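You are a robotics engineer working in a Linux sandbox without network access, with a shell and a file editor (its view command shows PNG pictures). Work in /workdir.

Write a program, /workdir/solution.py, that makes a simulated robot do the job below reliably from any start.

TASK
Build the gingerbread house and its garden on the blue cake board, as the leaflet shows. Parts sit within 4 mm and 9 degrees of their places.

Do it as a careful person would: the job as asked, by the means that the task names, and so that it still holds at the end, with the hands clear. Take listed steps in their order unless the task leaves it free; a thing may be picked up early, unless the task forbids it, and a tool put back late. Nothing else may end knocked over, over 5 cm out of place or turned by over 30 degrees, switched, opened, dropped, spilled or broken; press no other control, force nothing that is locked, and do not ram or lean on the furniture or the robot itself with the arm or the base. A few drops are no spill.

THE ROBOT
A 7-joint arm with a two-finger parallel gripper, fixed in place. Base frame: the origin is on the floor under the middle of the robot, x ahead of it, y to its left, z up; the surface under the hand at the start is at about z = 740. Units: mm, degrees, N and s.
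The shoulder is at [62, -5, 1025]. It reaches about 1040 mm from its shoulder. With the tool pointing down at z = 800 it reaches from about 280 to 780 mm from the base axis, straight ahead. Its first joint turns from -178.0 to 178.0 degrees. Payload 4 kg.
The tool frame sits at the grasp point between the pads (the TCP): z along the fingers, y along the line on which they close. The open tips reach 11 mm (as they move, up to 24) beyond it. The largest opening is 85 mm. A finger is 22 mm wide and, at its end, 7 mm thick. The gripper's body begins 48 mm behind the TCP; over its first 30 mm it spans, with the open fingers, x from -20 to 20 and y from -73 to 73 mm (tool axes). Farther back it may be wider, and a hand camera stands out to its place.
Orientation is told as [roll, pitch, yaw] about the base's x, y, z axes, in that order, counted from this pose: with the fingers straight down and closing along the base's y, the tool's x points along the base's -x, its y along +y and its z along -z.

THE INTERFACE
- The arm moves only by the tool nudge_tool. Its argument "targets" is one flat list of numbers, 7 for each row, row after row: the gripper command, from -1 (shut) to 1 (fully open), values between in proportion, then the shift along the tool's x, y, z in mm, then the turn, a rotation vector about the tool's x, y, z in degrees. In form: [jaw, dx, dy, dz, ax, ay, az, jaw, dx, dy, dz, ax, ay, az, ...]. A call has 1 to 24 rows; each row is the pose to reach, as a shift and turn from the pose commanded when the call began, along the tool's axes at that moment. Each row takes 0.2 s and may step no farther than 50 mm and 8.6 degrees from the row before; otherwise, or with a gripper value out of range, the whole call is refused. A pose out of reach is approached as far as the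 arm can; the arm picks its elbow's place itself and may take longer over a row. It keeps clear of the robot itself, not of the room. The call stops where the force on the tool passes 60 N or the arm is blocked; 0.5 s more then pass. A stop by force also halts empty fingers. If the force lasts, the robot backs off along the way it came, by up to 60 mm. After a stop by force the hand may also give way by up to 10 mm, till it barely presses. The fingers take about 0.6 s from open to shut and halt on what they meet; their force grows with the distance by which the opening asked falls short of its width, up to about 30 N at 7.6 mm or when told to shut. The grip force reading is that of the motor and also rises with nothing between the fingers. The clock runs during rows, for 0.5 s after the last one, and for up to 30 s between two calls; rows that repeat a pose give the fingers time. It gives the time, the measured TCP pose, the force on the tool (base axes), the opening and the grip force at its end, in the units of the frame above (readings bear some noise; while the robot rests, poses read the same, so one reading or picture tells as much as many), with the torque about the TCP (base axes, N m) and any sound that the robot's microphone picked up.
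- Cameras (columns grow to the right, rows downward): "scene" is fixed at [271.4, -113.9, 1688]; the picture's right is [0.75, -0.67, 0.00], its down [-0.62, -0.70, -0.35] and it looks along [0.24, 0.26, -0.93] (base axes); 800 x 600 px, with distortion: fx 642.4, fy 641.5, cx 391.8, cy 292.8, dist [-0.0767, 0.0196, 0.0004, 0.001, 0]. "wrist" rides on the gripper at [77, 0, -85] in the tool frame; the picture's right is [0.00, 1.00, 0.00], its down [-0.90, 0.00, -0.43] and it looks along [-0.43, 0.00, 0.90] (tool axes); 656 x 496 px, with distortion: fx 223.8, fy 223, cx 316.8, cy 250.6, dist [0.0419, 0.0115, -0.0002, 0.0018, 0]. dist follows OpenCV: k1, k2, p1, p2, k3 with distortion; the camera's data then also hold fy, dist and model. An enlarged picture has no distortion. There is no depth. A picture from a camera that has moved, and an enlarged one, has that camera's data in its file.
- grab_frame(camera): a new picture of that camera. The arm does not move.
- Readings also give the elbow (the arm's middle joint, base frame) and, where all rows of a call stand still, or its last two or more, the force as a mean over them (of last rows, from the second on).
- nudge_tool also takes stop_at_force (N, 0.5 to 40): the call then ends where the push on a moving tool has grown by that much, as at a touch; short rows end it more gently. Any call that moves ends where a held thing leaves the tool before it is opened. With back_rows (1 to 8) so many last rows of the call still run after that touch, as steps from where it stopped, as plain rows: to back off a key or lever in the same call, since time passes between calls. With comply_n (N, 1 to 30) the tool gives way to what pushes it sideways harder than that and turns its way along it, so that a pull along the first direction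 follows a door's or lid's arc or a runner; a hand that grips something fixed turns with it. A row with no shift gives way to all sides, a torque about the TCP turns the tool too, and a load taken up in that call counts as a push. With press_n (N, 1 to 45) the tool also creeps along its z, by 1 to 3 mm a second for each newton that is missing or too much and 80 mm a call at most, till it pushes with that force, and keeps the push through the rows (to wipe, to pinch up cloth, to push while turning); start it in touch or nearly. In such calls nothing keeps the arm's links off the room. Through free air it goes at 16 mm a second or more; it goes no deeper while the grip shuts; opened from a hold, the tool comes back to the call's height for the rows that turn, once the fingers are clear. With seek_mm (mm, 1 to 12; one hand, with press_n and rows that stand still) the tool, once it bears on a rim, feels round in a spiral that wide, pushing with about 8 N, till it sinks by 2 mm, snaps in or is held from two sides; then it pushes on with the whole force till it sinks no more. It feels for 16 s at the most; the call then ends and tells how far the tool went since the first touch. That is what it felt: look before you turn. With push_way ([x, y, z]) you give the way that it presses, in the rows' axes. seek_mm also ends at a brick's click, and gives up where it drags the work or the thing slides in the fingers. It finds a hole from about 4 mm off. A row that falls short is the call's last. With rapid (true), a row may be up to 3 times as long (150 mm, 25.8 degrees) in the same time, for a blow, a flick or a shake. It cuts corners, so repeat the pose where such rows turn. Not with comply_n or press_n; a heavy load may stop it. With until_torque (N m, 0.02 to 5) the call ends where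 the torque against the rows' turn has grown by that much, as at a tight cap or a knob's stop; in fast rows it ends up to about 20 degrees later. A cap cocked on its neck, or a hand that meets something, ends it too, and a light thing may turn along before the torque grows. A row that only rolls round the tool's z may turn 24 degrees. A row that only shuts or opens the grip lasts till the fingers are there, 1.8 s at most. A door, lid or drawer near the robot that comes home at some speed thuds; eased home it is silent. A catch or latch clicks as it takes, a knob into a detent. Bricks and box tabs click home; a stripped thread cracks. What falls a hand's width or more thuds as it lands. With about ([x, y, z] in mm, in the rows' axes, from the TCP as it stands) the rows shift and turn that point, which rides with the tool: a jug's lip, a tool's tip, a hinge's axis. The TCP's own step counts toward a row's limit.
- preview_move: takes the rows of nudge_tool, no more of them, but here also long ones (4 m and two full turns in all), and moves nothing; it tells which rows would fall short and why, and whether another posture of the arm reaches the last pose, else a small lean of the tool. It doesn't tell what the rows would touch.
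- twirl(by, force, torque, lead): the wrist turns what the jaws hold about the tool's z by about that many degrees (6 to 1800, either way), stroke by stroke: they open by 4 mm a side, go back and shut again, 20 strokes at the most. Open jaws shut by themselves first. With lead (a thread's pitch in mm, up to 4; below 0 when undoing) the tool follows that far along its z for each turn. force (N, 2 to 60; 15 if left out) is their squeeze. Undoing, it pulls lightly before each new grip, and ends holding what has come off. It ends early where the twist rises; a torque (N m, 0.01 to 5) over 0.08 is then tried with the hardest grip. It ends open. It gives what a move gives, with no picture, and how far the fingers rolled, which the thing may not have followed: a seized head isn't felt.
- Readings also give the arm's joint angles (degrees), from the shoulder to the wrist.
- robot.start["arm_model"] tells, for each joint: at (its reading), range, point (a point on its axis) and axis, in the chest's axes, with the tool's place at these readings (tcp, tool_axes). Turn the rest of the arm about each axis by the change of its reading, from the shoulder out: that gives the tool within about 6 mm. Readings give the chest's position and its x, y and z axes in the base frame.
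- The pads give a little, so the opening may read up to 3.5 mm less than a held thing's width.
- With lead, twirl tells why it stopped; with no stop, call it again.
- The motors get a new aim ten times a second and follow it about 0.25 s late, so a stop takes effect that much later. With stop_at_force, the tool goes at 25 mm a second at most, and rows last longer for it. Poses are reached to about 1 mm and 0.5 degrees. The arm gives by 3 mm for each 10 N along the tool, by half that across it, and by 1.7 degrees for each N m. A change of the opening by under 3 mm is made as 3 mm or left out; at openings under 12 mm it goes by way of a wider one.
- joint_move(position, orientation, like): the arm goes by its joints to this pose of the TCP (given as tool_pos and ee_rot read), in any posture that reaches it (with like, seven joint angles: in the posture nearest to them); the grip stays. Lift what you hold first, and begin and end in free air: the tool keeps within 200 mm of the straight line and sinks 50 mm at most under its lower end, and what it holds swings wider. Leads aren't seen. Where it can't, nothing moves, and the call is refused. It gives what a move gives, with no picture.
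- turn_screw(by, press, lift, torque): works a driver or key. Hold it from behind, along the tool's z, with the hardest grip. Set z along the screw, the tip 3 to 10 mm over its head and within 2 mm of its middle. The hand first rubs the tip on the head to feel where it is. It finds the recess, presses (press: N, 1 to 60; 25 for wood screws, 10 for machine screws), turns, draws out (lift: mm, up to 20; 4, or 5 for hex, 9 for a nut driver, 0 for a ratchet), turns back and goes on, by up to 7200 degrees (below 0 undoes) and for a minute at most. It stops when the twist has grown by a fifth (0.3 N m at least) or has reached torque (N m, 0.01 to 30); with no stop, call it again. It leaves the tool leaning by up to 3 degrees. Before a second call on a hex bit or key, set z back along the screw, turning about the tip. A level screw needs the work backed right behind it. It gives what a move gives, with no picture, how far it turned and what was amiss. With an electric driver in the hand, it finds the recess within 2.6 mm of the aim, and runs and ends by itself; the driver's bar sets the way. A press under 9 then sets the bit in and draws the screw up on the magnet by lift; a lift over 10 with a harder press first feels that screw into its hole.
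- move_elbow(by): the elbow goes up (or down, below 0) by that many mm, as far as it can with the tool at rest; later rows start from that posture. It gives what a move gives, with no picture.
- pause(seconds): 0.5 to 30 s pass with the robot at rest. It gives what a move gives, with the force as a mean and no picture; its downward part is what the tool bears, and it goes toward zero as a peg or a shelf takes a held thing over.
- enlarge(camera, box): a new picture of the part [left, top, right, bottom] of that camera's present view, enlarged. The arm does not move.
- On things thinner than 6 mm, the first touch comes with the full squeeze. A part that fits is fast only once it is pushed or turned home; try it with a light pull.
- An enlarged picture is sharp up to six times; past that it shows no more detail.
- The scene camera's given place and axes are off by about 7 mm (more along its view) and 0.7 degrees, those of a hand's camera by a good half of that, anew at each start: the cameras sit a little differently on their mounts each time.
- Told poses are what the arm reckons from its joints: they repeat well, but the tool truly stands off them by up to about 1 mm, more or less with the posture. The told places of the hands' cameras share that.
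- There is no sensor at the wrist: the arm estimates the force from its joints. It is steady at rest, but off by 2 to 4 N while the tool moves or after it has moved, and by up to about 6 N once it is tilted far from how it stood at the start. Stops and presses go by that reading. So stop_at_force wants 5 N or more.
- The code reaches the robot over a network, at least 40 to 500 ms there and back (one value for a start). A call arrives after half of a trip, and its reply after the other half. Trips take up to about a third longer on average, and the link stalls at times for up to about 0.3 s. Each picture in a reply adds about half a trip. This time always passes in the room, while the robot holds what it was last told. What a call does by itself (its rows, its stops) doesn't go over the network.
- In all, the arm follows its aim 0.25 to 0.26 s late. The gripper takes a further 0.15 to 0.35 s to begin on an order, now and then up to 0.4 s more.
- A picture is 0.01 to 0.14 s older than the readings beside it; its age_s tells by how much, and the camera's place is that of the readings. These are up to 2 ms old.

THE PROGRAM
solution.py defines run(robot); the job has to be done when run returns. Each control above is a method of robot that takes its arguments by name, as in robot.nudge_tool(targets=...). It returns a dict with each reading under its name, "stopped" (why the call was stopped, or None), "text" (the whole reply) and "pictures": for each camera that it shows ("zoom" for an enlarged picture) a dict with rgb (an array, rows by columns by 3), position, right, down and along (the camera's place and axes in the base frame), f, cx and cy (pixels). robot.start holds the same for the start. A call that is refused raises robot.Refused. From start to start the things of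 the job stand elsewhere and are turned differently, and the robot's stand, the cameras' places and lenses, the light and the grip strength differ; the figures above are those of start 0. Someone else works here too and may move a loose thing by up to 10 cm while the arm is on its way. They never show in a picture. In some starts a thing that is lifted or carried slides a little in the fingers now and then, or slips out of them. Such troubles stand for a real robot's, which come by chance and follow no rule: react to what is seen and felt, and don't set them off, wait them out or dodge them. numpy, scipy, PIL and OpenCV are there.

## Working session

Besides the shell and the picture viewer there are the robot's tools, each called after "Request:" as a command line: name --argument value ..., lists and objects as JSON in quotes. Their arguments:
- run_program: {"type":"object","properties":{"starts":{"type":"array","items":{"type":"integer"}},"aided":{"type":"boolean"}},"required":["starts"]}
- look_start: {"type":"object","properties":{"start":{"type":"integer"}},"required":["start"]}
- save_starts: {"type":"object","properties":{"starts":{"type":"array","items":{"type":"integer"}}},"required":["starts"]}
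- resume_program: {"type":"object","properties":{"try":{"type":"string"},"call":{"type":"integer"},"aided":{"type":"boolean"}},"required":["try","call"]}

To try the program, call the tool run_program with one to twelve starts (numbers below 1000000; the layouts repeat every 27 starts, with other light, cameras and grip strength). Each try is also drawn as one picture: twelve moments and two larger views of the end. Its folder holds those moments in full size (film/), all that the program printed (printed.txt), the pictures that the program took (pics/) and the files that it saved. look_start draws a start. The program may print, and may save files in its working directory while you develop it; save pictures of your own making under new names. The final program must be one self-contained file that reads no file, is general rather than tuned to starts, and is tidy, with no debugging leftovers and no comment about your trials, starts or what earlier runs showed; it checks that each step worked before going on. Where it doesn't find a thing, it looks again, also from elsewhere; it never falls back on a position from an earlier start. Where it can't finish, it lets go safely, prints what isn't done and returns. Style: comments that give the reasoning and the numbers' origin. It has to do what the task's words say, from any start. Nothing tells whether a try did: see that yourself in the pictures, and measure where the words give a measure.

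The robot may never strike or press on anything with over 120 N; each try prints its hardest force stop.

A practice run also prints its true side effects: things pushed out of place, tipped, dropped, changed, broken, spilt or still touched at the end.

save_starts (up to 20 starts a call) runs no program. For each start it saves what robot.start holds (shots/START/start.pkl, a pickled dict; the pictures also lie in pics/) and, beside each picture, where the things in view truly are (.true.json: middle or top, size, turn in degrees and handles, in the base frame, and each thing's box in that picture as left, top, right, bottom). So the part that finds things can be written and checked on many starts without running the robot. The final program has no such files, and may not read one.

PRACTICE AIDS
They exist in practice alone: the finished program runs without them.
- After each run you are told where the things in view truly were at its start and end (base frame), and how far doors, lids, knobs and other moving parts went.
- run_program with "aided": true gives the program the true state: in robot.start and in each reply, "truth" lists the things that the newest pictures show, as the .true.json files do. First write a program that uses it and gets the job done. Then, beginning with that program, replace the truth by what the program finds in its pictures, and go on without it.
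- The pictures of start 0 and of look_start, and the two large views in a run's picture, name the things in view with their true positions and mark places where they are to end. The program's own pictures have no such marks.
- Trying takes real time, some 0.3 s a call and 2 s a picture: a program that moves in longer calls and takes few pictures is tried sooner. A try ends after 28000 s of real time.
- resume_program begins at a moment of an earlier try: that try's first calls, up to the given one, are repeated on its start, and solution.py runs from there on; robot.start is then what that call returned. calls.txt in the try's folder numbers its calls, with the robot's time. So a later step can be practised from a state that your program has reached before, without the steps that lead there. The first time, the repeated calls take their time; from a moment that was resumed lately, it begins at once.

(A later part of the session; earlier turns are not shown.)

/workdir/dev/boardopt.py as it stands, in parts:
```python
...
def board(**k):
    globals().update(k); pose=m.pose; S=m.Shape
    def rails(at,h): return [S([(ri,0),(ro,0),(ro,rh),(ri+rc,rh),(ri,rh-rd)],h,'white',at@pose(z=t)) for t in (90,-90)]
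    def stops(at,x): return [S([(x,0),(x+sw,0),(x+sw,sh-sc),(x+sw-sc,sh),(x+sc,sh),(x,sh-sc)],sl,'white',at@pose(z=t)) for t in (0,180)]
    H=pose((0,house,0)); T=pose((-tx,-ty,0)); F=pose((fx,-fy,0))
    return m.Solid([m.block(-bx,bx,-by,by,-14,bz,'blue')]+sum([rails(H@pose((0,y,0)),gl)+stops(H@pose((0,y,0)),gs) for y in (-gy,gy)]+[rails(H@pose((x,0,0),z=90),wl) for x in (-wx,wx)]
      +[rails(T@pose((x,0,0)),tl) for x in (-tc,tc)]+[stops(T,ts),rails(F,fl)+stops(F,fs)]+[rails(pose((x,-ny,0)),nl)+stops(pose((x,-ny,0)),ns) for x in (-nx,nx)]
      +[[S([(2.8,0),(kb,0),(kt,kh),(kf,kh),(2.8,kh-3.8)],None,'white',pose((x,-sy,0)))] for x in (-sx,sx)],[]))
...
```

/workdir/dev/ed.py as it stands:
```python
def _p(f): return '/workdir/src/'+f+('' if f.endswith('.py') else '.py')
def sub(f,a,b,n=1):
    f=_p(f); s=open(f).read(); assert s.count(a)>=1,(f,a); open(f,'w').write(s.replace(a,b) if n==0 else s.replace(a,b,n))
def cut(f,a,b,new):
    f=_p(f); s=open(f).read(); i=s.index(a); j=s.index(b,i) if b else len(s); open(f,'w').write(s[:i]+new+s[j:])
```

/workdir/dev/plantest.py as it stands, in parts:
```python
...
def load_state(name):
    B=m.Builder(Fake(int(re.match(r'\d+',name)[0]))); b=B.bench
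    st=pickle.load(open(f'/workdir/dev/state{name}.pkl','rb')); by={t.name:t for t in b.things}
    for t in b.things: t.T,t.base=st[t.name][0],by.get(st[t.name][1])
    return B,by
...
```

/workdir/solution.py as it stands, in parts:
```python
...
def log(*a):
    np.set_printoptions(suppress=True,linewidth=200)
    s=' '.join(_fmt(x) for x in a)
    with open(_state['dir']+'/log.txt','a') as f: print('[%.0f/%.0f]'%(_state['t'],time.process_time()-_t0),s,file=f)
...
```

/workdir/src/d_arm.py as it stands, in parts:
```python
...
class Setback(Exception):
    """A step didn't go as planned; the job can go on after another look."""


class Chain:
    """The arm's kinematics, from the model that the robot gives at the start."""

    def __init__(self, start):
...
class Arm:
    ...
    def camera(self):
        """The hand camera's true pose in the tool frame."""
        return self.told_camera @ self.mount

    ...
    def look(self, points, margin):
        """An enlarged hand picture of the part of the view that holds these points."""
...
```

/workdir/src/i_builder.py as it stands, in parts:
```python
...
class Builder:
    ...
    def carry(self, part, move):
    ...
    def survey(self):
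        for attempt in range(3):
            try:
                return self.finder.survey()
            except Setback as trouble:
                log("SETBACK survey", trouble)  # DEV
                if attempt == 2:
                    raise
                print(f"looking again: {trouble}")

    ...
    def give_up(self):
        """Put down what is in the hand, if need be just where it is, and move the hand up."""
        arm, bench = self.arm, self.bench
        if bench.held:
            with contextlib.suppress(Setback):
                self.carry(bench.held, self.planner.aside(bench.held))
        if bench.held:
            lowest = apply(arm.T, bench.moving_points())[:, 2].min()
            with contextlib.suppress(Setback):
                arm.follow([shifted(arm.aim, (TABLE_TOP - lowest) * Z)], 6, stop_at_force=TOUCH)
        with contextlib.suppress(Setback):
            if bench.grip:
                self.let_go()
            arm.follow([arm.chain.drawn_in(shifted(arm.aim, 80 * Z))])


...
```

```bash
cd /workdir; cat src/g_finder.py
```

```text
from f_bench import *  # DEV

# ------------------------------------------------------------------ finding things

GOOD = 0.55        # a right pose has over this share of its outline on the pictures' edges
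SLIP = 0.55        # mm; a held part that stays put seems to move by 0.2 mm at most from picture to picture
ON_TABLE = (8, 8, 0.3, 0.03, 0.03, 3)     # the freedom of a slab that lies on the table
ON_MOUNT = (4, 4, 6, 0.5, 0.5, 0.5)       # the hand camera's told pose is off by about 4 mm and 0.4 degrees

SLAB = Solid(BOARD.shapes[:1])
# For the first search: the board's top in a rim of table, and the foot of the leaflet on the table.
RIMMED_BOARD = Pattern(*[("blue", (-130, -117, 0), (130, 117, 0))] * 4,
                       *[("wood", (s * 132, -130, -13), (s * 145, 130, -13)) for s in (-1, 1)],
                       *[("wood", (-130, s * 120, -13), (130, s * 133, -13)) for s in (-1, 1)])
LEAFLET_FOOT = Pattern(*[("white", (s * 208, 1, 2), (s * x, 9, 18)) for s in (-1, 1) for x in (0, 170)],
                       *[("wood", (s * 210, -20, 0), (0, -2, 0)) for s in (-1, 1)],
                       *[("wood", (s * 214, -5, 0), (s * 245, 9, 18)) for s in (-1, 1)])


def bounds(solid, T, more=0.0):
    """The corners of a box around a solid."""
    return apply(T, list(itertools.product(*zip(solid.low - more, solid.high + more))))


def levelled(T, z):
    return pose((*T[:2, 3], z), z=heading(T))


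def surface(solid, T):
    return apply(T, solid.patches(200)[0])


def stayed(part, T):
    """Whether a pose is the part's known one, but for the errors of measurement."""
    return np.all(np.less(part.kind.error(T, part.T), (2.5, 4)))


def merit(found):
    return found.support


def best_fit(solid, starts, views, freedom, others=(), reaches=(5,), pivot=None):
    """The best of the fits from each of some poses. A wide scan can be led astray by
    shadows and a narrow one can fall short, so more than one reach may be tried."""
    fits = [fit(solid, T, views, freedom, others, reach, T @ pose(solid.middle) if pivot is None else pivot)
            for T in starts for reach in reaches]
    return max(fits, key=merit, default=Fit(None))


def blue_patch(picture):
    """Where a picture shows a light blue patch as large as the board, or None."""
    view = View(picture, camera_pose(picture))
    cells = np.mgrid[-1000:1000:10, -1000:1000:10].transpose(1, 2, 0)
    uv = view.project(np.dstack([cells, np.full(cells.shape[:2], BOARD_TOP)]))
    # The floor and the clothes have blue in them too, but are darker than the picture's average.
    light = view.smooth(1.0)[..., 2] > np.median(view.rgb)
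    blue = sample(view.colour("blue") * light, uv)
    share = cv2.blur(blue, (19, 19)) - 0.7 * cv2.blur(blue, (45, 45))
    best = np.unravel_index(share.argmax(), share.shape)
    return np.r_[cells[best], TABLE_TOP] if share[best] > 0.2 else None


class Finder:
    """Finds the things on the bench and keeps the bench's account of them up to date."""

    def __init__(self, bench):
        self.bench, self.arm = bench, bench.arm

    def climb(self, height):
        """Lift the hand to a height. Beside the robot's body the arm may not get all the way;
        240 mm will do, as the house is 153 mm high and a move by the joints sinks 50 mm at most."""
        arm = self.arm
        try:
            if arm.T[2, 3] < height - 10:
                arm.follow([arm.chain.drawn_in(shifted(arm.T, (height - arm.T[2, 3]) * Z))])
        except Setback:
            if arm.T[2, 3] < TABLE_TOP + 240:
                raise

    def overview(self, spot):
        """Three wide pictures around a spot, from well above the leaflet's top."""
        reach = np.clip(np.hypot(*spot[:2]) - 220, 390, 520)
        bearing = np.degrees(np.arctan2(spot[1], spot[0]))
        # The nearer end comes first, but the other one if the arm has just balked.
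        way = 1 if (np.degrees(self.arm.q[0]) < bearing) != self.arm.cramped else -1
        views = []
        for turn in (-22, 0, 22):
            T = pose(z=bearing + way * turn) @ pose((reach, 0, TABLE_TOP + 360), z=180) @ DOWN @ pose(y=20)
            if self.bench.leaflet.T is None or self.arm.cramped:
                # Till it is known where the leaflet stands, and to go by the joints, the hand has to be above it.
                self.climb(T[2, 3])
                self.arm.unwind(T)
            self.bench.travel(T)
            views.append(self.bench.look(apply(T @ self.arm.camera, [(-78, -100, 100), (78, 15, 100)]), 0))
        return views

    def spots_to_try(self):
        """Where the board may be: by the first pictures, by the scene camera once the arm
        has moved, and at last all around the front of the robot."""
        for picture in self.arm.robot.start["pictures"].values():
            yield blue_patch(picture)
        for bearing in (0, 70, -70):
            yield apply(pose(z=bearing), 550 * X)
            yield blue_patch(self.arm.call("grab_frame", camera="scene")["pictures"]["scene"])

    def find_board(self, views, centre, reach, mount=None):
        """Find the board by its outline first, as the rails are too much alike to be matched
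        from far off; then they tell which way round it lies. mount is as for fit()."""
        clues = Clues(views)
        places = clues.spots("blue", grid(centre, reach, 15, [BOARD_TOP]), 50, 120)
        slabs = clues.hunt(RIMMED_BOARD, spun(0 * Z, places, 10), (10, 10, 0, 0, 0, 5), keep=1, count=400)
        fits = [fit(SLAB, T @ pose(z=turn), views, ON_TABLE, reach=20, mount=mount) for T in slabs for turn in (0, 90)]
        slab = max(fits, key=merit, default=Fit(None))
        log("slab", slab)  # DEV
        if slab.quality < GOOD:
            return False
        self.remount(slab.mount, views)
        found = best_fit(BOARD, [slab.T, slab.T @ pose(z=180)], views, ON_TABLE, reaches=[4])
        log("board", found, untwist(slab.mount))  # DEV
        self.bench.move(self.bench.board, levelled(found.T, BOARD_TOP))
        return True

    def remount(self, correction, views):
        self.arm.mount = self.arm.mount @ correction
        for view in views:
            view.T = view.T @ correction

    def packed(self, holder):
        """The parts that are still on a holder, as one solid in the holder's frame. The
        small ones are left out, as they may have been knocked off."""
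        parts = [p for p in self.bench.parts if p.base is holder and p.solid.radius > 36]
        return joined([(p.solid, p.rest) for p in parts]) if parts else None

    def survey(self):
        """Find everything, and learn how the hand camera sits on its mount."""
        bench, arm = self.bench, self.arm
        for thing in bench.things:
            thing.T = None
        arm.jaw(85)
        for spot in self.spots_to_try():
            if spot is not None:
                views = self.overview(spot)
                for view in views:
                    view.wobble = 2.0       # the camera's mount isn't known yet
                # The table fills most of these pictures.
                self.balance(views, np.concatenate([v.chroma()[::8, ::8].reshape(-1, 2) for v in views]), WOOD_CHROMA)
                if self.find_board(views, spot, 350, ON_MOUNT):
                    break
        else:
            raise Setback("the board isn't to be seen")
        top = apply(bench.board.T, grid(0 * Z, 110, 8, [0]))
        shades = [sample(v.chroma(), v.project(top[v.sees(top)])) for v in views]
        self.balance(views, np.concatenate(shades), BLUE_CHROMA)
        for part in bench.parts:
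            part.base = part.holder
        self.find_leaflet(views)
        for holder in (bench.slotted, bench.flat):
            self.find_holder(holder, views)
        show("overview", views, bench.around(bench.leaflet))  # DEV
        views += self.calibrate(views)
        self.find_leaflet(views[:3])
        # A holder that was partly out of the pictures may have been taken the wrong way round.
        for holder in (bench.slotted, bench.flat):
            views += bench.tour(apply(holder.T, grid(0 * Z, 1, 0.1, [0]) * [230, 110, 0]), 2, [holder])
            self.find_holder(holder, views)
        self.take_stock(views)

    def take_stock(self, views=None):
        """Check on everything from above, and look for what isn't where it was."""
        bench = self.bench
        if views is None:
            views = self.overview(bench.board.T[:3, 3])
            self.follow_board(views)
            for holder in (bench.slotted, bench.flat):
                self.follow_holder(holder, views)
        missing = []
        for part in bench.parts:
            if part is not bench.held and part.T is not None:
                found = self.refit(part, views)
                if found.quality > GOOD:
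                    # What was measured from near by stands, unless the part seems to have moved.
                    if part.base is not bench.board:
                        part.T = found.T
                    elif not stayed(part, found.T):
                        part.T, part.base = found.T, None
                # Built parts hide and shade each other, so it takes more to call one of them gone.
                elif found.count > 15 and found.quality < (0.25 if part.base is bench.board else GOOD):
                    missing.append((part, found.quality))
        for part, _ in missing:
            part.last, part.T, part.base = part.T, None, None
        for part in bench.parts:
            if part is not bench.held and part.T is None:
                self.search(part, views, bench.board.T[:3, 3], 450)
        for part, quality in missing:
            if part.T is None and quality > 0.25:
                part.T = part.last
        show("stock", views, bench.around(bench.leaflet))  # DEV

    def follow_board(self, views):
        bench = self.bench
        found = fit(BOARD, bench.board.T, views, ON_TABLE, bench.around(bench.board, bench.leaflet), reach=5)
        log("board", found)  # DEV
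        if found.quality > GOOD:
            bench.move(bench.board, levelled(found.T, BOARD_TOP))
        elif not self.find_board(views, bench.board.T[:3, 3], 200):
            raise Setback("the board isn't to be seen")

    def follow_holder(self, holder, views):
        """A holder is much the colour of the table, so it is found by the parts on it."""
        bench, packed = self.bench, self.packed(holder)
        if packed is None:
            return
        found = fit(packed, holder.T, views, ON_TABLE, reach=8)
        if found.quality < 0.45:
            places = grid(apply(holder.T, packed.middle), 130, 8, [holder.T[2, 3] + packed.middle[2]])
            poses = spun(packed.middle, places, 6)
            poses = poses[angle(poses[:, :3, 0], holder.T[:3, 0]) < 50]
            clues = Clues(views, bench.around(*[p for p in bench.parts if p.base is holder]))
            starts = clues.hunt(packed, poses, (6, 6, 0, 0, 0, 3), keep=3, count=300)
            found = best_fit(packed, starts, views, ON_TABLE, reaches=[7])
        log(holder.name, found)  # DEV
        if found.quality > 0.45:
            bench.move(holder, levelled(found.T, TABLE_TOP + HOLDER_THICK))

    def find_leaflet(self, views):
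        """It stands behind the board and faces the robot."""
        centre, clues = self.bench.board.T[:3, 3], Clues(views)
        poses = spun(0 * Z, grid(centre, 380, 12, [TABLE_TOP]), 6)
        back = poses[:, :3, 1]
        poses = poses[(angle(back, poses[:, :3, 3] - centre) < 30) & (angle(back, centre * [1, 1, 0]) < 60)]
        self.bench.leaflet.T = clues.hunt(LEAFLET_FOOT, poses, (8, 8, 0, 0, 0, 3), keep=1, count=240)[0]

    def find_holder(self, holder, views):
        """The trees mark the slotted holder, and a roof's knob the flat one."""
        bench, level = self.bench, TABLE_TOP + HOLDER_THICK
        colour, anchor = ("green", (0, 0, 25)) if holder is bench.slotted else ("red", (-35, 0, 18))
        parts = [part for part in bench.parts if part.holder is holder]
        clues = Clues(views, bench.around(holder, *parts))
        places = clues.spots(colour, grid(bench.board.T[:3, 3], 450, 8, [level + anchor[2]]), 3, 2000)
        starts = clues.hunt(self.packed(holder), spun(anchor, places, 6), (8, 8, 0, 0, 0, 3), keep=3, count=300)
        found = best_fit(self.packed(holder), starts, views, ON_TABLE, reaches=[7])
        log(holder.name, found)  # DEV
        if found.quality < 0.3:
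            raise Setback(f"the {holder.name} isn't to be seen")
        holder.T = levelled(found.T, level)
        for part in parts:
            part.T = holder.T @ part.rest

    def balance(self, views, shades, known):
        """Take the camera's colour cast from the shades of a surface of known colour."""
        self.arm.cast = np.clip(self.arm.cast + np.median(shades, 0) - known, -0.25, 0.25)
        for view in views:
            view.cast = self.arm.cast
            view.forget()

    def calibrate(self, distant):
        """Solve for the board's pose and the camera's mount together, from four sides and
        from afar. Here too the bare slab comes first."""
        bench = self.bench
        views = bench.tour(surface(BOARD, bench.board.T), 4, [bench.board], turning=True) + distant
        for view in distant:
            view.wobble = 0.6
        for solid, reach in ((SLAB, 20), (SLAB, 6), (BOARD, 3), (BOARD, 1.5)):
            found = fit(solid, levelled(bench.board.T, BOARD_TOP), views, ON_TABLE, reach=reach, mount=ON_MOUNT)
            log("calibrated", found, untwist(found.mount))  # DEV
            bench.board.T = found.T
            self.remount(found.mount, views)
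        if found.quality < GOOD:
            raise Setback("the board moved while it was being measured")
        return views[:-len(distant)]

    def refit(self, part, views, freedom=None):
        """The pose of a part that should be resting where it was last known."""
        freedom = freedom or ((2, 2, 0.7, 3, 3, 3) if part.kind.round else (2, 2, 0.5, 0.6, 0.3, 1.5))
        others = self.bench.around(part, self.bench.leaflet)
        found = best_fit(part.solid, [part.T], views, freedom, others, (2, 4))
        log("confirm", part.name, found)  # DEV
        return found

    def confirm(self, part, view, freedom=None, least=GOOD):
        found = self.refit(part, [view], freedom)
        if found.quality > least and found.count > 10:
            part.T = found.T
        return part.T is found.T

    def measure(self, part, views, others):
        """The pose of a part that may have tipped a little. Among like-coloured neighbours a
        wrong pose can fit well, so one counts for less the more it cuts into them or has moved."""
        def likelihood(found):
            depth = -room(apply(found.T, part.solid.skin(4)[0]), others)
            distance, turn = part.kind.error(found.T, part.T)
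            moved = 0 if part.kind.round else distance + turn
            return found.support + 0.1 * found.weakest - 0.2 * max(depth - 1.3, 0) - 0.008 * moved

        fits = [best_fit(part.solid, [T], views, (3, 3, 3, 6, 6, 6), others, [reach])
                for T in part.kind.tipped(part.T) for reach in (2, 5)]
        # Rails hide a plate's foot, but they also keep it from going sideways.
        if part.kind.flat:
            fits.append(best_fit(part.solid, [part.T], views, (1.5, 0.4, 0.4, 1, 0.5, 1), others, (1.5, 3), part.T))
        return max(fits, key=likelihood)

    def study(self, part, views=()):
        """Measure a part that may have tipped or shifted, from near by and from two sides, or
        from two more if those leave a doubt. views are any pictures of it that there are already."""
        bench, expected, views, settled = self.bench, part.T, list(views), 0
        others, face = bench.around(part, bench.leaflet), expected[:3, 1] if part.kind.flat else None
        built = part.kind.error(expected, bench.board.T @ part.goal)[0] < 30
        for count in (2, 4):
            views += bench.tour(surface(part.solid, expected), count - len(views), [part], views, face=face)
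            # On the board, it is measured against the board in each picture.
            for view in views[settled:] if built else []:
                found = self.fit_board(view, expected)
                if found.quality > GOOD:
                    view.shift(bench.board.T @ inv(found.T))
            settled = len(views)
            found = self.measure(part, views, others)
            log("study", part.name, found, true_off(part, found.T))  # DEV
            show("study " + part.name, views, [(part.solid, found.T)])  # DEV
            # A fit that stays where the part was left needs less support from the pictures.
            still = stayed(part, found.T)
            if found.quality > (0.5 if still else 0.7):
                part.T = part.kind.plain(found.T)
                return
            if count == 4 or not still or found.quality < 0.3:
                if self.search(part, views, expected[:3, 3], 110):
                    return
        part.last, part.T = expected, None
        raise Setback("it isn't where it was")

    def seek(self, part):
        """Look from three more sides around where a lost part was last known to be."""
        centre = np.r_[part.last[:2, 3], TABLE_TOP]
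        views = self.bench.tour(grid(centre, 160, 25, [BOARD_TOP + 10]), 3)
        if not self.search(part, views, centre, 250):
            raise Setback("it isn't to be seen")

    def fit_board(self, view, place):
        """The board as one view shows it, best known around a place on it."""
        bench = self.bench
        found = best_fit(BOARD, [bench.board.T], [view], (2, 2, 0.2, 0.03, 0.03, 0.5),
                         bench.around(bench.board, bench.leaflet), (1.2, 3), pose(place[:3, 3]))
        log("board", found)  # DEV
        return found

    def check_board(self, view, place):
        """Refine the board's pose around a place on it."""
        found = self.fit_board(view, place)
        if found.quality > GOOD:
            self.bench.move(self.bench.board, levelled(found.T, BOARD_TOP))
        return found.quality > GOOD

    def check_hold(self, view, pushed=False):
        """Measure how the held part sits in the fingers; False if it can't be made out.

        The camera sees a plate edge on, and can't tell how far that has slid along its line
        of sight. Other parts are also looked for where they would be after a slide: down by
        their weight, or up if they may have been pushed against something.
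        """
        bench, part, grip = self.bench, self.bench.held, self.bench.grip
        tool, others = view.T @ inv(self.arm.camera), bench.around(bench.leaflet)
        bare = copy.copy(view)
        bare.screens = view.screens[:1]

        def after(drops, shift):
            starts = [shifted(tool @ bench.gripped, -drop * Z) for drop in drops]
            return best_fit(part.solid, starts, [bare], (*shift, *grip.contact.play), others, (2, 4), tool @ grip.pivot)

        found = after([0], (1, 0.5, 0.7))
        log("hold", "q%.2f/%.2f s%.2f n%d" % (found.quality, found.weakest, found.support, found.count), untwist(inv(tool @ grip.pivot) @ found.T @ grip.T @ grip.pivot), true_off(part, found.T))  # DEV
        if not part.kind.flat:
            slid = after([-3, -6, -9, -12] if pushed else [2, 5, 8], (2, 0.5, 2))
            # A ball's outline tells too little of its distance to show a slide along the line of sight.
            plain = not part.kind.round or view.across(slid.T, found.T) > SLIP
            if plain and slid.quality > 0.7 and slid.support > found.support + 0.12:
                log("slid", "q%.2f/%.2f s%.2f n%d" % (slid.quality, slid.weakest, slid.support, slid.count), untwist(inv(tool @ grip.pivot) @ slid.T @ grip.T @ grip.pivot), true_off(part, slid.T))  # DEV
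                found, bench.gripped = slid, inv(tool) @ slid.T
        if found.quality > GOOD:
            bench.trued &= view.across(found.T, tool @ bench.in_hand) < SLIP
            if not bench.trued:
                bench.in_hand = inv(tool) @ found.T
        return found.quality > GOOD

    def true_stick(self, view):
        """Measure the lean of a held lollipop, which may have turned by some degrees as the pads
        closed. Its stick is as grey as the sockets and rails, but stands out from the blue board."""
        bench = self.bench
        bench.trued = False
        self.check_hold(view)
        tool = view.T @ inv(self.arm.camera)
        head = (tool @ bench.in_hand)[:3, 3]
        turns = np.mgrid[-12:12.1:0.4, -12:12.1:0.4, :1].reshape(3, -1).T
        leans = (tool @ bench.gripped)[:3, :3] @ Rotation.from_rotvec(turns, degrees=True).as_matrix()
        axes = -leans[:, None, :, 2]
        sight = unit(head + STICK * axes - view.eye)
        side = unit(np.cross(axes, sight))
        # For each lean, points on the outline: along both sides of the lower half, and round the end.
        along = np.r_[np.arange(30, STICK, 3), np.full(7, STICK), np.arange(30, STICK, 3)][:, None]
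        around = np.radians(np.r_[np.full(9, -90), np.linspace(-60, 60, 7), np.full(9, 90)])[:, None]
        normals = np.sin(around) * side + np.cos(around) * np.cross(axes, side)
        outline, out = head + along * axes + 2 * normals, unit(np.cross(sight, np.cross(normals, sight)))
        inner, outer = (view.project(outline + gap * out) for gap in (-0.6, 0.6))
        # log(red / blue) is about -0.33 for the board and 0 for the stick.
        grey = view.chroma().sum(2).clip(-0.4, -0.05)
        # The outlines of the fingers and the head must not pass for the stick's.
        before = view.cover([view.screens[0], (Solid(bench.held.solid.shapes[:2]), tool @ bench.in_hand)])
        free = np.float32(cv2.distanceTransform(1 - before, cv2.DIST_L2, 3) > 0.5 * view.scale(head))
        contrast = (sample(grey, inner) - sample(grey, outer)) * sample(free, inner) * sample(free, outer)
        # A point on a clear edge gives 0.3. Under five of them tell nothing, and the least lean is the likeliest.
        best = np.argmax(contrast.sum(1).clip(1.5) - 0.008 * np.sum(turns ** 2, 1))
        log("stick", turns[best], contrast[best].sum(), contrast[best, 9:16].mean())  # DEV
        T = pose(head)
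        T[:3, :3] = leans[best]
        bench.gripped = bench.in_hand = inv(tool) @ T
        bench.trued = True
        show("stick", [view], [], bench)  # DEV

    def search(self, part, views, centre, reach):
        """Look through the views for a part that may be lying anywhere within reach."""
        bench, kind = self.bench, part.kind
        others = bench.around(part, bench.leaflet)
        clues = Clues(views, bench.around(part), part.solid.radius)
        places = clues.spots(kind.colour, grid(centre, reach, 5, TABLE_TOP + np.arange(5, 80, 6)), 4, 400)
        if kind.round:
            # First the head, then the way its stick points.
            heads = clues.hunt(Solid(part.solid.shapes[:1]), spun(0 * Z, places, 360), (4, 4, 4, 0, 0, 0), keep=2)
            stances = [pose(y=lean) for lean in range(0, 140, 6)]
            starts = [T for H in heads
                      for T in clues.hunt(part.solid, spun(0 * Z, [H[:3, 3]], 6, stances), (1, 1, 1, 3, 3, 3), keep=2)]
        else:
            # Most often it rests level on the table or a slab, but it may also lean on something.
            middle = part.solid.middle
            level = [shifted(S, -apply(S, middle) * [1, 1, 0]) for S in kind.stances]
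            starts = clues.hunt(part.solid, spun(0 * Z, bench.ground(places), 15, level), (4, 4, 0, 0, 0, 8), keep=4)
            starts += clues.hunt(part.solid, spun(middle, places, 20, kind.stances), (4, 4, 4, 6, 6, 10), keep=6)
        fits = [best_fit(part.solid, [T], views, (4, 4, 4, 8, 8, 8), others, [4]) for T in starts]
        for f in fits: log("  candidate", f, room(surface(part.solid, f.T) + 2.5 * Z, others))  # DEV

        def possible(T):
            """It can't be inside other things, given that its height is known to 2.5 mm and
            the rest to 2, nor any higher than they could hold it."""
            points = surface(part.solid, T)
            return room(points + 2.5 * Z, others) > -2 and points[:, 2].min() < TABLE_TOP + 110

        fits = [f for f in fits if f.quality > GOOD and f.count > 20 and possible(f.T)]
        if fits:
            found = max(fits, key=merit)
            log("search", part.name, found, true_off(part, found.T))  # DEV
            part.T, part.base = kind.plain(found.T), None
        return bool(fits)
```

```bash
cd /workdir; cat src/c_vision.py
```

```text
from b_models import *  # DEV

# ------------------------------------------------------------------ pictures

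# Colours as ranges of u = log(red / green) and v = log(green / blue), which
# hardly change with shade. They hold once the camera's cast is taken out.
COLOURS = {
    "ginger": ((0.38, 0.90), (0.33, 3.0)),
    "green": ((-3.0, -0.20), (0.28, 3.0)),
    "blue": ((-0.50, -0.09), (-0.35, 0.0)),
    "white": ((-0.09, 0.13), (-0.10, 0.22)),
    "wood": ((0.10, 0.37), (0.19, 0.75)),
    "red": ((0.85, 3.0), (-0.60, 0.45)),
    "yellow": ((0.05, 0.45), (0.90, 5.0)),
}
# Toward its outline, glossy sugar mirrors its surroundings and pales to these.
PALE = {"red": ((0.15, 3.0), (-0.60, 0.20)), "yellow": ((-0.02, 0.45), (0.25, 5.0))}
BLUE_CHROMA = np.array([-0.20, -0.125])   # the board under neutral light
WOOD_CHROMA = np.array([0.12, 0.24])      # and the table


def within(value, low, high, soft=0.04):
    return np.clip(np.minimum(value - low, high - value) / (2 * soft) + 0.5, 0, 1)


def sample(image, uv):
    """The image at these pixel places, 0 outside it."""
    flat = uv.reshape(-1, 2).astype(np.float32)
    padded = np.zeros((-(-max(len(flat), 1) // 1024) * 1024, 2), np.float32)
    padded[:len(flat)] = flat
    out = cv2.remap(image, padded.reshape(-1, 1024, 2), None, cv2.INTER_LINEAR)
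    return out.reshape(-1, *image.shape[2:])[:len(flat)].reshape(uv.shape[:-1] + image.shape[2:])


def camera_pose(picture):
    T = np.eye(4)
    T[:3, :3] = Rotation.from_matrix(np.c_[picture["right"], picture["down"], picture["along"]]).as_matrix()
    T[:3, 3] = picture["position"]
    return T


class View:
    """An undistorted picture and the pose it was taken from.

    screens are the (solid, pose) pairs of the robot that may stand in its way;
    wobble is how far (mm) it may be shifted against other views.
    """

    def __init__(self, picture, T, cast=(0, 0), screens=(), wobble=0.3):
        self.rgb, self.f = picture["rgb"], picture["f"]
        self.centre = np.array([picture["cx"], picture["cy"]])
        self.size = np.array(self.rgb.shape[1::-1])
        self.T, self.cast, self.screens, self.wobble = T, cast, list(screens), wobble
        self._cache = {}

    @property
    def eye(self):
        return self.T[:3, 3]

    def project(self, points):
        p = (points - self.eye) @ self.T[:3, :3]
        return self.f * p[..., :2] / p[..., 2:].clip(1) + self.centre

    def scale(self, points):
        """Pixels per mm at these points."""
        return self.f / ((points - self.eye) @ self.T[:3, 2]).clip(1)

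    def across(self, A, B):
        """How far two poses are apart across the line of sight."""
        return np.linalg.norm(np.cross((A - B)[:3, 3], unit(A[:3, 3] - self.eye)))

    def frames(self, points, margin=3):
        uv = self.project(points)
        return np.all((uv > margin) & (uv < self.size - 1 - margin), -1)

    def sees(self, points, others=()):
        """Which points are in the picture with neither the robot nor others before them."""
        seen = self.frames(points)
        for things, depth in ((self.screens, -1.0), (others, 0.3)):
            for solid, T in things:
                i = np.flatnonzero(seen)
                if len(i):
                    back = inv(T)
                    seen[i] = ~solid.hides(apply(back, points[i]), apply(back, self.eye), depth)
        return seen

    def shift(self, by):
        """Correct the pose that the picture was taken from."""
        self.T, self.screens = by @ self.T, [(solid, by @ T) for solid, T in self.screens]

    def _kept(self, key, make):
        if key not in self._cache:
            self._cache[key] = make()
        return self._cache[key]

    @lru_cache(maxsize=12)
    def smooth(self, blur):
        return cv2.GaussianBlur(self.rgb.astype(np.float32), (0, 0), blur)

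    def chroma(self):
        def make():
            log = np.log(self.smooth(1.0) + 6)
            return log[..., :2] - log[..., 1:] - np.float32(self.cast)
        return self._kept("chroma", make)

    def colour(self, name):
        """How much each pixel is of this colour, 0 to 1."""
        def make():
            (u, v), uv = COLOURS[name], self.chroma()
            share = within(uv[..., 0], *u) * within(uv[..., 1], *v)
            # The black fingers are as colourless as icing.
            return share * within(self.smooth(1.0)[..., 1], 50, 999, 15) if name == "white" else share
        return self._kept(name, make)

    def cover(self, things, colour=None):
        """The pixels covered by these things, or by their shapes that may be of one colour."""
        mask = np.zeros(self.rgb.shape[:2], np.uint8)
        for solid, T in things:
            for shape in solid.shapes:
                if colour is None or shape.colour in (None, colour):
                    drawn = [self.project(apply(T, facet)).clip(-9000, 9000) for facet in shape.facets()]
                    if shape.half is None:
                        drawn = [cv2.convexHull(np.concatenate(drawn).astype(np.float32))]
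                    for polygon in drawn:
                        cv2.fillPoly(mask, [np.round(polygon).astype(np.int32)], 1)
        return mask

    def forget(self):
        self._cache = {}


# ------------------------------------------------------------------ fitting a solid to pictures

SWELL = 0.15       # mm by which blur may move a whole silhouette in or out


class Edges:
    """The edges of a solid that a view should show, in the solid's frame."""

    def __init__(self, solid, T, view, others):
        eye = apply(inv(T), view.eye)
        found = [(s.colour, *s.contour(eye)) for s in solid.shapes if s.colour in COLOURS]
        colour = np.concatenate([np.full(len(p), c) for c, p, _, _ in found])
        p, m, rim = (np.concatenate(c) for c in list(zip(*found))[1:])
        length, m = np.linalg.norm(m, axis=1), unit(m)
        # Both sides of an edge have to be in sight for it to be measured.
        seen = view.sees(apply(T, p + 0.15 * m), [(solid, T), *others])
        for side in (-0.8, 0.8):
            seen[seen] = view.sees(apply(T, p + side * m)[seen], others)
        self.view, self.colour, self.p, self.m, self.rim = view, colour[seen], p[seen], m[seen], rim[seen]
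        self.length = length[seen]
        # A silhouette before something of its own colour need not show.
        self.plain = self.rim.copy()
        outside = view.project(apply(T, self.p + 0.8 * self.m))
        for name in set(self.colour) & {"ginger", "green"}:
            self.plain &= (self.colour != name) | (sample(view.cover(others, name), outside) == 0)
        for name in set(self.colour) & set(PALE):
            i, beyond = self.colour == name, self.p + 0.3 * self.m
            own = Solid([s for s in solid.shapes if s.colour == name])
            self.rim[i] &= ~own.hides(beyond[i] + 40 * unit(beyond[i] - eye), eye, 0)
            self.plain &= self.rim

    def measure(self, T, reach):
        """Scan across each edge and score every place where the picture has one."""
        view, n = self.view, len(self.p)
        p, m = apply(T, self.p), self.m @ T[:3, :3].T
        self.pixel = 1 / view.scale(p)
        step = np.maximum(reach / 9, 0.8 * self.pixel)
        blur = float(np.clip(2 ** np.round(np.log2(np.median(step / self.pixel) * 0.7)), 0.5, 4))
        taps = np.arange(-13, 14)
        line = p[:, None] + (step[:, None] * taps)[..., None] * m[:, None]
        along = np.cross(m, unit(p - view.eye)) * np.maximum(self.pixel * 1.5, 0.35)[:, None]
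        uv = np.stack([view.project(line + k * along[:, None]) for k in (-1, 0, 1)])
        rgb = sample(view.smooth(blur), uv).mean(0)
        inside = np.zeros((n, len(taps)), np.float32)
        for name in set(self.colour):
            i = self.colour == name
            inside[i] = sample(view.colour(name), uv[:, i]).mean(0)
            if name in PALE:
                chroma = sample(view.chroma(), uv[:, i]).mean(0)
                pale = within(chroma[..., 0], *PALE[name][0]) * within(chroma[..., 1], *PALE[name][1])
                inside[i] = np.maximum(inside[i], 0.8 * pale)
        # A change of hue counts for more than one of brightness, which shadows also give.
        change = rgb[:, 2:] - rgb[:, :-2]
        level = rgb[:, 2:] + rgb[:, :-2] + 30
        relative = 2 * change / level
        # In deep shade the grain and its smoothing blur the edges, so these count for less.
        self.weight = self.length * (rgb[:, 10:17].max((1, 2)) / 80).clip(0.2, 1) ** 2
        contrast = np.abs(relative.mean(2)) + 3 * relative.std(2)
        strength = np.linalg.norm(change, axis=2) + 3 * (relative.std(2) * level.mean(2))
        a, b, c = strength[:, 1:-3], strength[:, 2:-2], strength[:, 3:-1]
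        peak = (b >= a) & (b > c) & view.frames(line, 1)[:, 3:-3]
        self.places = step[:, None] * (taps[3:-3] + (0.5 * (a - c) / (a - 2 * b + c - 1e-6)).clip(-0.5, 0.5))
        before = np.maximum(inside[:, :-6], inside[:, 1:-5])
        after = np.minimum(inside[:, 6:], inside[:, 5:-1])
        fitting = np.where(self.rim[:, None], (0.05 + before) * (1 - 0.65 * after), 0.4 * before * after)
        self.scores = peak * fitting * np.clip((contrast[:, 2:-2] - 0.03) / 0.15, 0, 1)

    def match(self, moved, spread):
        """For edges moved so far since the scan: the gap to the likeliest place, and its score."""
        gaps = self.places - moved[:, None]
        spread = np.maximum(spread, self.pixel)[:, None]
        best = np.argmax(self.scores / (1 + (gaps / spread) ** 2) ** 2, 1)
        rows = np.arange(len(best))
        return gaps[rows, best], self.scores[rows, best]


class Fit:
    """A pose found in pictures. quality is the share of the silhouette that lies on edges
    of the right colour, weakest the least such share on any of its sides, and count the number
    of edge points looked at. support is a finer measure, for choosing between fits: it
    also weighs how near and how clear the edges are. mount corrects the camera's pose."""

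    def __init__(self, T, quality=0.0, weakest=0.0, count=0, support=0.0, mount=None):
        self.T, self.quality, self.weakest, self.count = T, quality, weakest, count
        self.support, self.mount = support, mount


def levers(T, p, m):
    """How a small shift and turn in the frame T move the points p along m."""
    p, m = apply(inv(T), p), m @ T[:3, :3]
    return np.c_[m, np.radians(np.cross(p, m))]


def fit(solid, T, views, freedom, others=(), reach=4.0, pivot=None, mount=None):
    """Move a solid from T until its edges lie on those in the views.

    freedom gives how far it may be expected to shift and turn along the axes of
    pivot (by default its own). With mount, the same for the camera on its mount,
    which is then solved for as well. The scans narrow from reach to 0.8 mm.
    """
    grip = np.eye(4) if pivot is None else inv(T) @ pivot
    first = T @ grip
    spreads = [freedom, np.full(6, 1e-4) if mount is None else mount]
    spreads += [np.full(3, v.wobble if len(views) > 1 else 1e-4) for v in views]
    # Blur makes silhouettes look a little swollen or shrunk, which must not pass for distance.
    spreads.append([SWELL])
    stiffness = 1 / np.concatenate(spreads).astype(float) ** 2
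    state = np.zeros(len(stiffness))
    reaches = [reach * 0.55 ** k for k in range(8) if reach * 0.55 ** k > 1.0] + [0.8, 0.8]
    edges = []
    for k, span in enumerate(reaches):
        # A camera that is off by a pose sees what a true one would of a solid moved the other way.
        seen = [v.T @ inv(shifted(twist(state[6:12]), state[12 + 3 * i:15 + 3 * i])) @ inv(v.T) @ T
                for i, v in enumerate(views)]
        if k in (0, len(reaches) - 3):
            edges = [Edges(solid, S, v, [(o, S @ inv(T) @ P) for o, P in others]) for S, v in zip(seen, views)]
        used = []
        for i, (e, S) in enumerate(zip(edges, seen)):
            if len(e.p) > 3:
                e.measure(S, span)
                p, m = apply(S, e.p), e.m @ S[:3, :3].T
                J = np.zeros((len(p), len(state)))
                J[:, :6], J[:, 6:12] = levers(S @ grip, p, m), -levers(e.view.T, p, m)
                J[:, 12 + 3 * i:15 + 3 * i], J[:, -1] = J[:, 6:9], e.rim
                used.append((e, J))
        if not used:
            return Fit(T)
        step = np.zeros(len(state))
        for spread in span * np.array([0.8, 0.55, 0.4, 0.3]):
            H, g = np.diag(stiffness), -stiffness * state
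            for e, J in used:
                gap, score = e.match(J @ step + e.rim * state[-1], spread)
                # Neighbouring points share their errors, hence the floor of 0.4 mm.
                noise = 0.4 ** 2 + (1.5 * e.pixel) ** 2 + (0.5 * spread) ** 2
                w = e.weight * score / noise / (1 + (gap / np.maximum(spread, e.pixel)) ** 2) ** 2
                H, g = H + (J.T * w) @ J, g + (J.T * w) @ (gap + J @ step)
            step = np.linalg.solve(H, g)
        T = T @ grip @ twist(step[:6]) @ inv(grip)
        state = state + step
        state[:6] = untwist(inv(first) @ T @ grip)
    tally = []
    for e, J in used:
        gap, score = e.match(J[:, :-1] @ step[:-1] + e.rim * state[-1], 0.3)
        hit = (np.abs(gap) < np.maximum(0.6, 1.2 * e.pixel)) & (score > 0.12)
        right, down = (e.m @ T[:3, :3].T @ e.view.T[:3, :2]).T
        side = np.round(np.arctan2(down, right) / (np.pi / 2)) % 4
        close = score / (1 + (gap / np.maximum(0.4, e.pixel)) ** 2) ** 2
        tally.append(np.c_[hit * e.weight, close * e.weight, e.weight, side][e.plain])
    hits, close, weights, side = np.concatenate(tally).T
    sides = [hits[side == k].sum() / weights[side == k].sum() for k in range(4) if weights[side == k].sum() > 1.5]
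    count = weights.sum()
    # The 15 makes a fit that rests on few points count for less.
    support = close.sum() / (count + 15)
    return Fit(T, hits.sum() / max(count, 1), min(sides, default=0), count, support, twist(state[6:12]))


# ------------------------------------------------------------------ searching pictures for a solid

class Pattern:
    """Fields of colour seen from above, to be searched for like a solid. Each is given by its
    colour and two opposite corners, between which it rises along y; all count the same."""

    def __init__(self, *fields):
        self.colours = np.array([colour for colour, _, _ in fields])
        self.corners = np.array([corners for _, *corners in fields], float)
        self.middle, self.radius = self.corners.mean((0, 1)), np.abs(self.corners).max()

    def patches(self, count):
        field = np.arange(count) % len(self.colours)
        first, second = self.corners[field].transpose(1, 0, 2)
        shares = np.random.default_rng(0).random((count, 2))[:, [0, 1, 1]]
        return first + shares * (second - first), np.tile(Z, (count, 1)), self.colours[field]


class Clues:
    """Where some views show each colour, apart from what known things account for. If the
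    size of what is sought is given, much larger patches (a basket, a card) count for little."""

    def __init__(self, views, known=(), size=None):
        self.views, self.known, self.size, self.maps = views, known, size, {}

    def map(self, view, colour, blur):
        """+1 where the view has the colour, -1 where it hasn't and 0 where that tells
        nothing, smoothed over blur mm at the height of the work."""
        key = (id(view), colour, blur)
        if key not in self.maps:
            scale = view.f / max(60, view.eye[2] - TABLE_TOP - 30)
            if blur:
                # Only one smoothing is needed at a time, and the maps are large.
                self.maps = {k: kept for k, kept in self.maps.items() if k[2] in (0, blur)}
                self.maps[key] = cv2.GaussianBlur(self.map(view, colour, 0), (0, 0), blur * scale)
            else:
                taken = view.cover(self.known, colour) | view.cover(view.screens)
                free = 1 - cv2.dilate(taken, np.ones((int(2 * scale) * 2 + 1,) * 2, np.uint8))
                share = view.colour(colour) * free
                if self.size:
                    share = share * (1 - cv2.blur(share, (int(2.5 * self.size * scale) * 2 + 1,) * 2))
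                self.maps[key] = 2 * share - free
        return self.maps[key]

    def spots(self, colour, points, blur, count):
        """Those of the points at which the views agree best on this colour."""
        votes = np.array([sample(self.map(v, colour, blur), v.project(points)) for v in self.views])
        total = votes.sum(0) / np.sqrt(np.abs(votes).sum(0) + 1)
        best = np.argsort(-total)[:count]
        return points[best[total[best] > 0]]

    def likeness(self, solid, poses, blur, count=160):
        """For each pose, how well the solid's colours would cover those of the views.
        Each patch counts by the area that it turns to the camera."""
        points, normals, colours = solid.patches(count)
        total = np.zeros(len(poses))
        for first in range(0, len(poses), 4000):
            T = poses[first:first + 4000]
            for view in self.views:
                C = (inv(view.T) @ T).astype(np.float32)
                p = points.astype(np.float32) @ np.swapaxes(C[:, :3, :3], 1, 2) + C[:, None, :3, 3]
                uv = view.f * p[..., :2] / p[..., 2:].clip(1) + view.centre.astype(np.float32)
                way = -np.einsum("nji,nj->ni", C[:, :3, :3], unit(C[:, :3, 3]))
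                facing = (way @ normals.T).clip(0)
                for colour in set(colours):
                    i = colours == colour
                    shown = sample(self.map(view, colour, blur), uv[:, i])
                    total[first:first + 4000] += np.sum(shown * facing[:, i], 1)
        return total / len(points)

    def hunt(self, solid, poses, spread, keep=5, count=160):
        """The likeliest few poses of a solid, climbing from the best of those given.

        spread tells how far the given ones lie apart: shifts along, and turns
        about, the base's axes. Steps and smoothing shrink together.
        """
        if not len(poses):
            return []
        blur = max(1.0, 0.6 * spread[0])
        poses = distinct(solid, poses, self.likeness(solid, poses, blur, count), 4 * keep)
        random = np.random.default_rng(0)
        for share in (0.7, 0.5, 0.5, 0.3, 0.3, 0.15, 0.15):
            steps = random.normal(size=(len(poses), 40, 6)) * np.array(spread) * share
            steps[:, 0] = 0
            tries = np.repeat(poses[:, None], 40, 1)
            middles = apply(poses, [solid.middle])
            R = Rotation.from_rotvec(steps[..., 3:].reshape(-1, 3), degrees=True).as_matrix().reshape(-1, 40, 3, 3)
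            tries[..., :3, :3] = R @ tries[..., :3, :3]
            tries[..., :3, 3] = middles + steps[..., :3] - tries[..., :3, :3] @ solid.middle
            scores = self.likeness(solid, tries.reshape(-1, 4, 4), max(1.0, blur * share), 3 * count).reshape(-1, 40)
            poses = tries[np.arange(len(poses)), scores.argmax(1)]
        return list(distinct(solid, poses, scores.max(1), keep))


def distinct(solid, poses, scores, count):
    """The best poses, without those that nearly repeat a better one."""
    poses = poses[np.argsort(-scores)[:3000]]
    marks = apply(poses, [solid.middle, solid.middle + solid.radius * Z, solid.middle + solid.radius * X])
    chosen, free = [], np.ones(len(poses), bool)
    while free.any() and len(chosen) < count:
        chosen.append(free.argmax())
        free &= np.linalg.norm(marks - marks[chosen[-1]], axis=2).max(1) > 0.4 * solid.radius
    return poses[chosen]


def grid(centre, reach, step, levels):
    """Points step apart within reach of a centre, at each of the given heights."""
    xy = np.mgrid[-reach:reach:step, -reach:reach:step].reshape(2, -1).T
    xy = xy[np.linalg.norm(xy, axis=1) < reach] + centre[:2]
    return np.concatenate([np.c_[xy, np.full(len(xy), z)] for z in levels])


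def spun(anchor, places, turn, stances=(np.eye(4),)):
    """All the poses with a solid's point anchor at one of the places: in each of the
    stances and at headings turn degrees apart."""
    turns = np.array([pose(z=yaw) @ S @ pose(-np.array(anchor)) for S in stances for yaw in np.arange(0, 360, turn)])
    poses = np.repeat(turns[None], len(places), 0)
    poses[..., :3, 3] += np.reshape(places, (-1, 1, 3))
    return poses.reshape(-1, 4, 4)
```

```bash
cd /workdir; cat > /tmp/e.py <<'EOF'
import sys
sys.path.insert(0,'/workdir/dev')
from ed import *
p='/workdir/src/a_geom.py'
s=open(p).read()
if not s.startswith('"""'):
    head='''"""Builds the gingerbread house and its garden on the blue cake board.

Each thing is modelled as a solid, and is found by fitting its edges to pictures of the hand camera.
Wide pictures give the board, the two holders and the leaflet; nearer ones correct the camera's mount.
Then the parts are built in, in the leaflet's order: gables, side pieces, roofs, chimney, tree,
lollipops, figure, fences. Each is checked just before it is taken, pinched gently, measured in
the fingers together with its place, set down, and measured again once it has been let go. After any
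setback everything is looked at anew, and the work goes on with the first part that isn't in place.
"""

'''
    open(p,'w').write(head+s)
sub('d_arm.py','''    """A step didn't go as planned; the job can go on after another look."""
''','''    """A step didn't go as planned; the job can go on after another look."""


# A fit or a search that has nothing to work on fails in the arithmetic, which is a setback too.
TROUBLE = (Setback, ValueError, IndexError, cv2.error)
''')
sub('i_builder.py','''            except Setback as trouble:
                log("SETBACK survey"''','''            except TROUBLE as trouble:
                log("SETBACK survey"''')
sub('i_builder.py','''            except Setback as trouble:
                print(f"{part.name if''','''            except TROUBLE as trouble:
                print(f"{part.name if''')
sub('i_builder.py','''            with contextlib.suppress(Setback):
                self.carry(''','''            with contextlib.suppress(*TROUBLE):
                self.carry(''')
sub('i_builder.py','''    except Setback as trouble:
        builder.give_up()''','''    except TROUBLE as trouble:
        builder.give_up()''')
EOF
python /tmp/e.py && python build.py final && python dev/unused.py solution.py; grep -nE "DEV|log\(|show\(|MODE|record\(|true_off|_state|Tape|open\(" solution.py; python -c "
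import ast,sys
s=open('/workdir/solution.py').read(); ast.parse(s); print(len(s.split(chr(10))), max(len(l) for l in s.split(chr(10))))"; python -m pyflakes solution.py 2>&1 | head; grep -niE "trial|earlier run|start [0-9]|runs? showed|tried" solution.py; mkdir -p bak/src_047 && cp src/*.py bak/src_047/; tail -12 solution.py
```

```text
unused def run 2379
2387 lines
480:# Colours as ranges of u = log(red / green) and v = log(green / blue), which
577:            log = np.log(self.smooth(1.0) + 6)
1918:        # log(red / blue) is about -0.33 for the board and 0 for the stick.
2387 120
python3.13: No module named pyflakes
1504:        # has balked, some chance comes into the choice, so that the same pose isn't tried again.
1574:    shadows and a narrow one can fall short, so more than one reach may be tried."""
2203:        # A part that can't be made out is taken anew, unless that has been tried before.
2302:        # A grip that has been tried is a little less welcome the next time.
                self.let_go()
            arm.follow([arm.chain.drawn_in(shifted(arm.aim, 80 * Z))])


def run(robot):
    builder = Builder(robot)
    try:
        builder.build()
        print("All parts are in their places.")
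    except TROUBLE as trouble:
        builder.give_up()
        print(f"Stopped: {trouble}. Not in place: {', '.join(p.name for p in builder.undone())}.")
```

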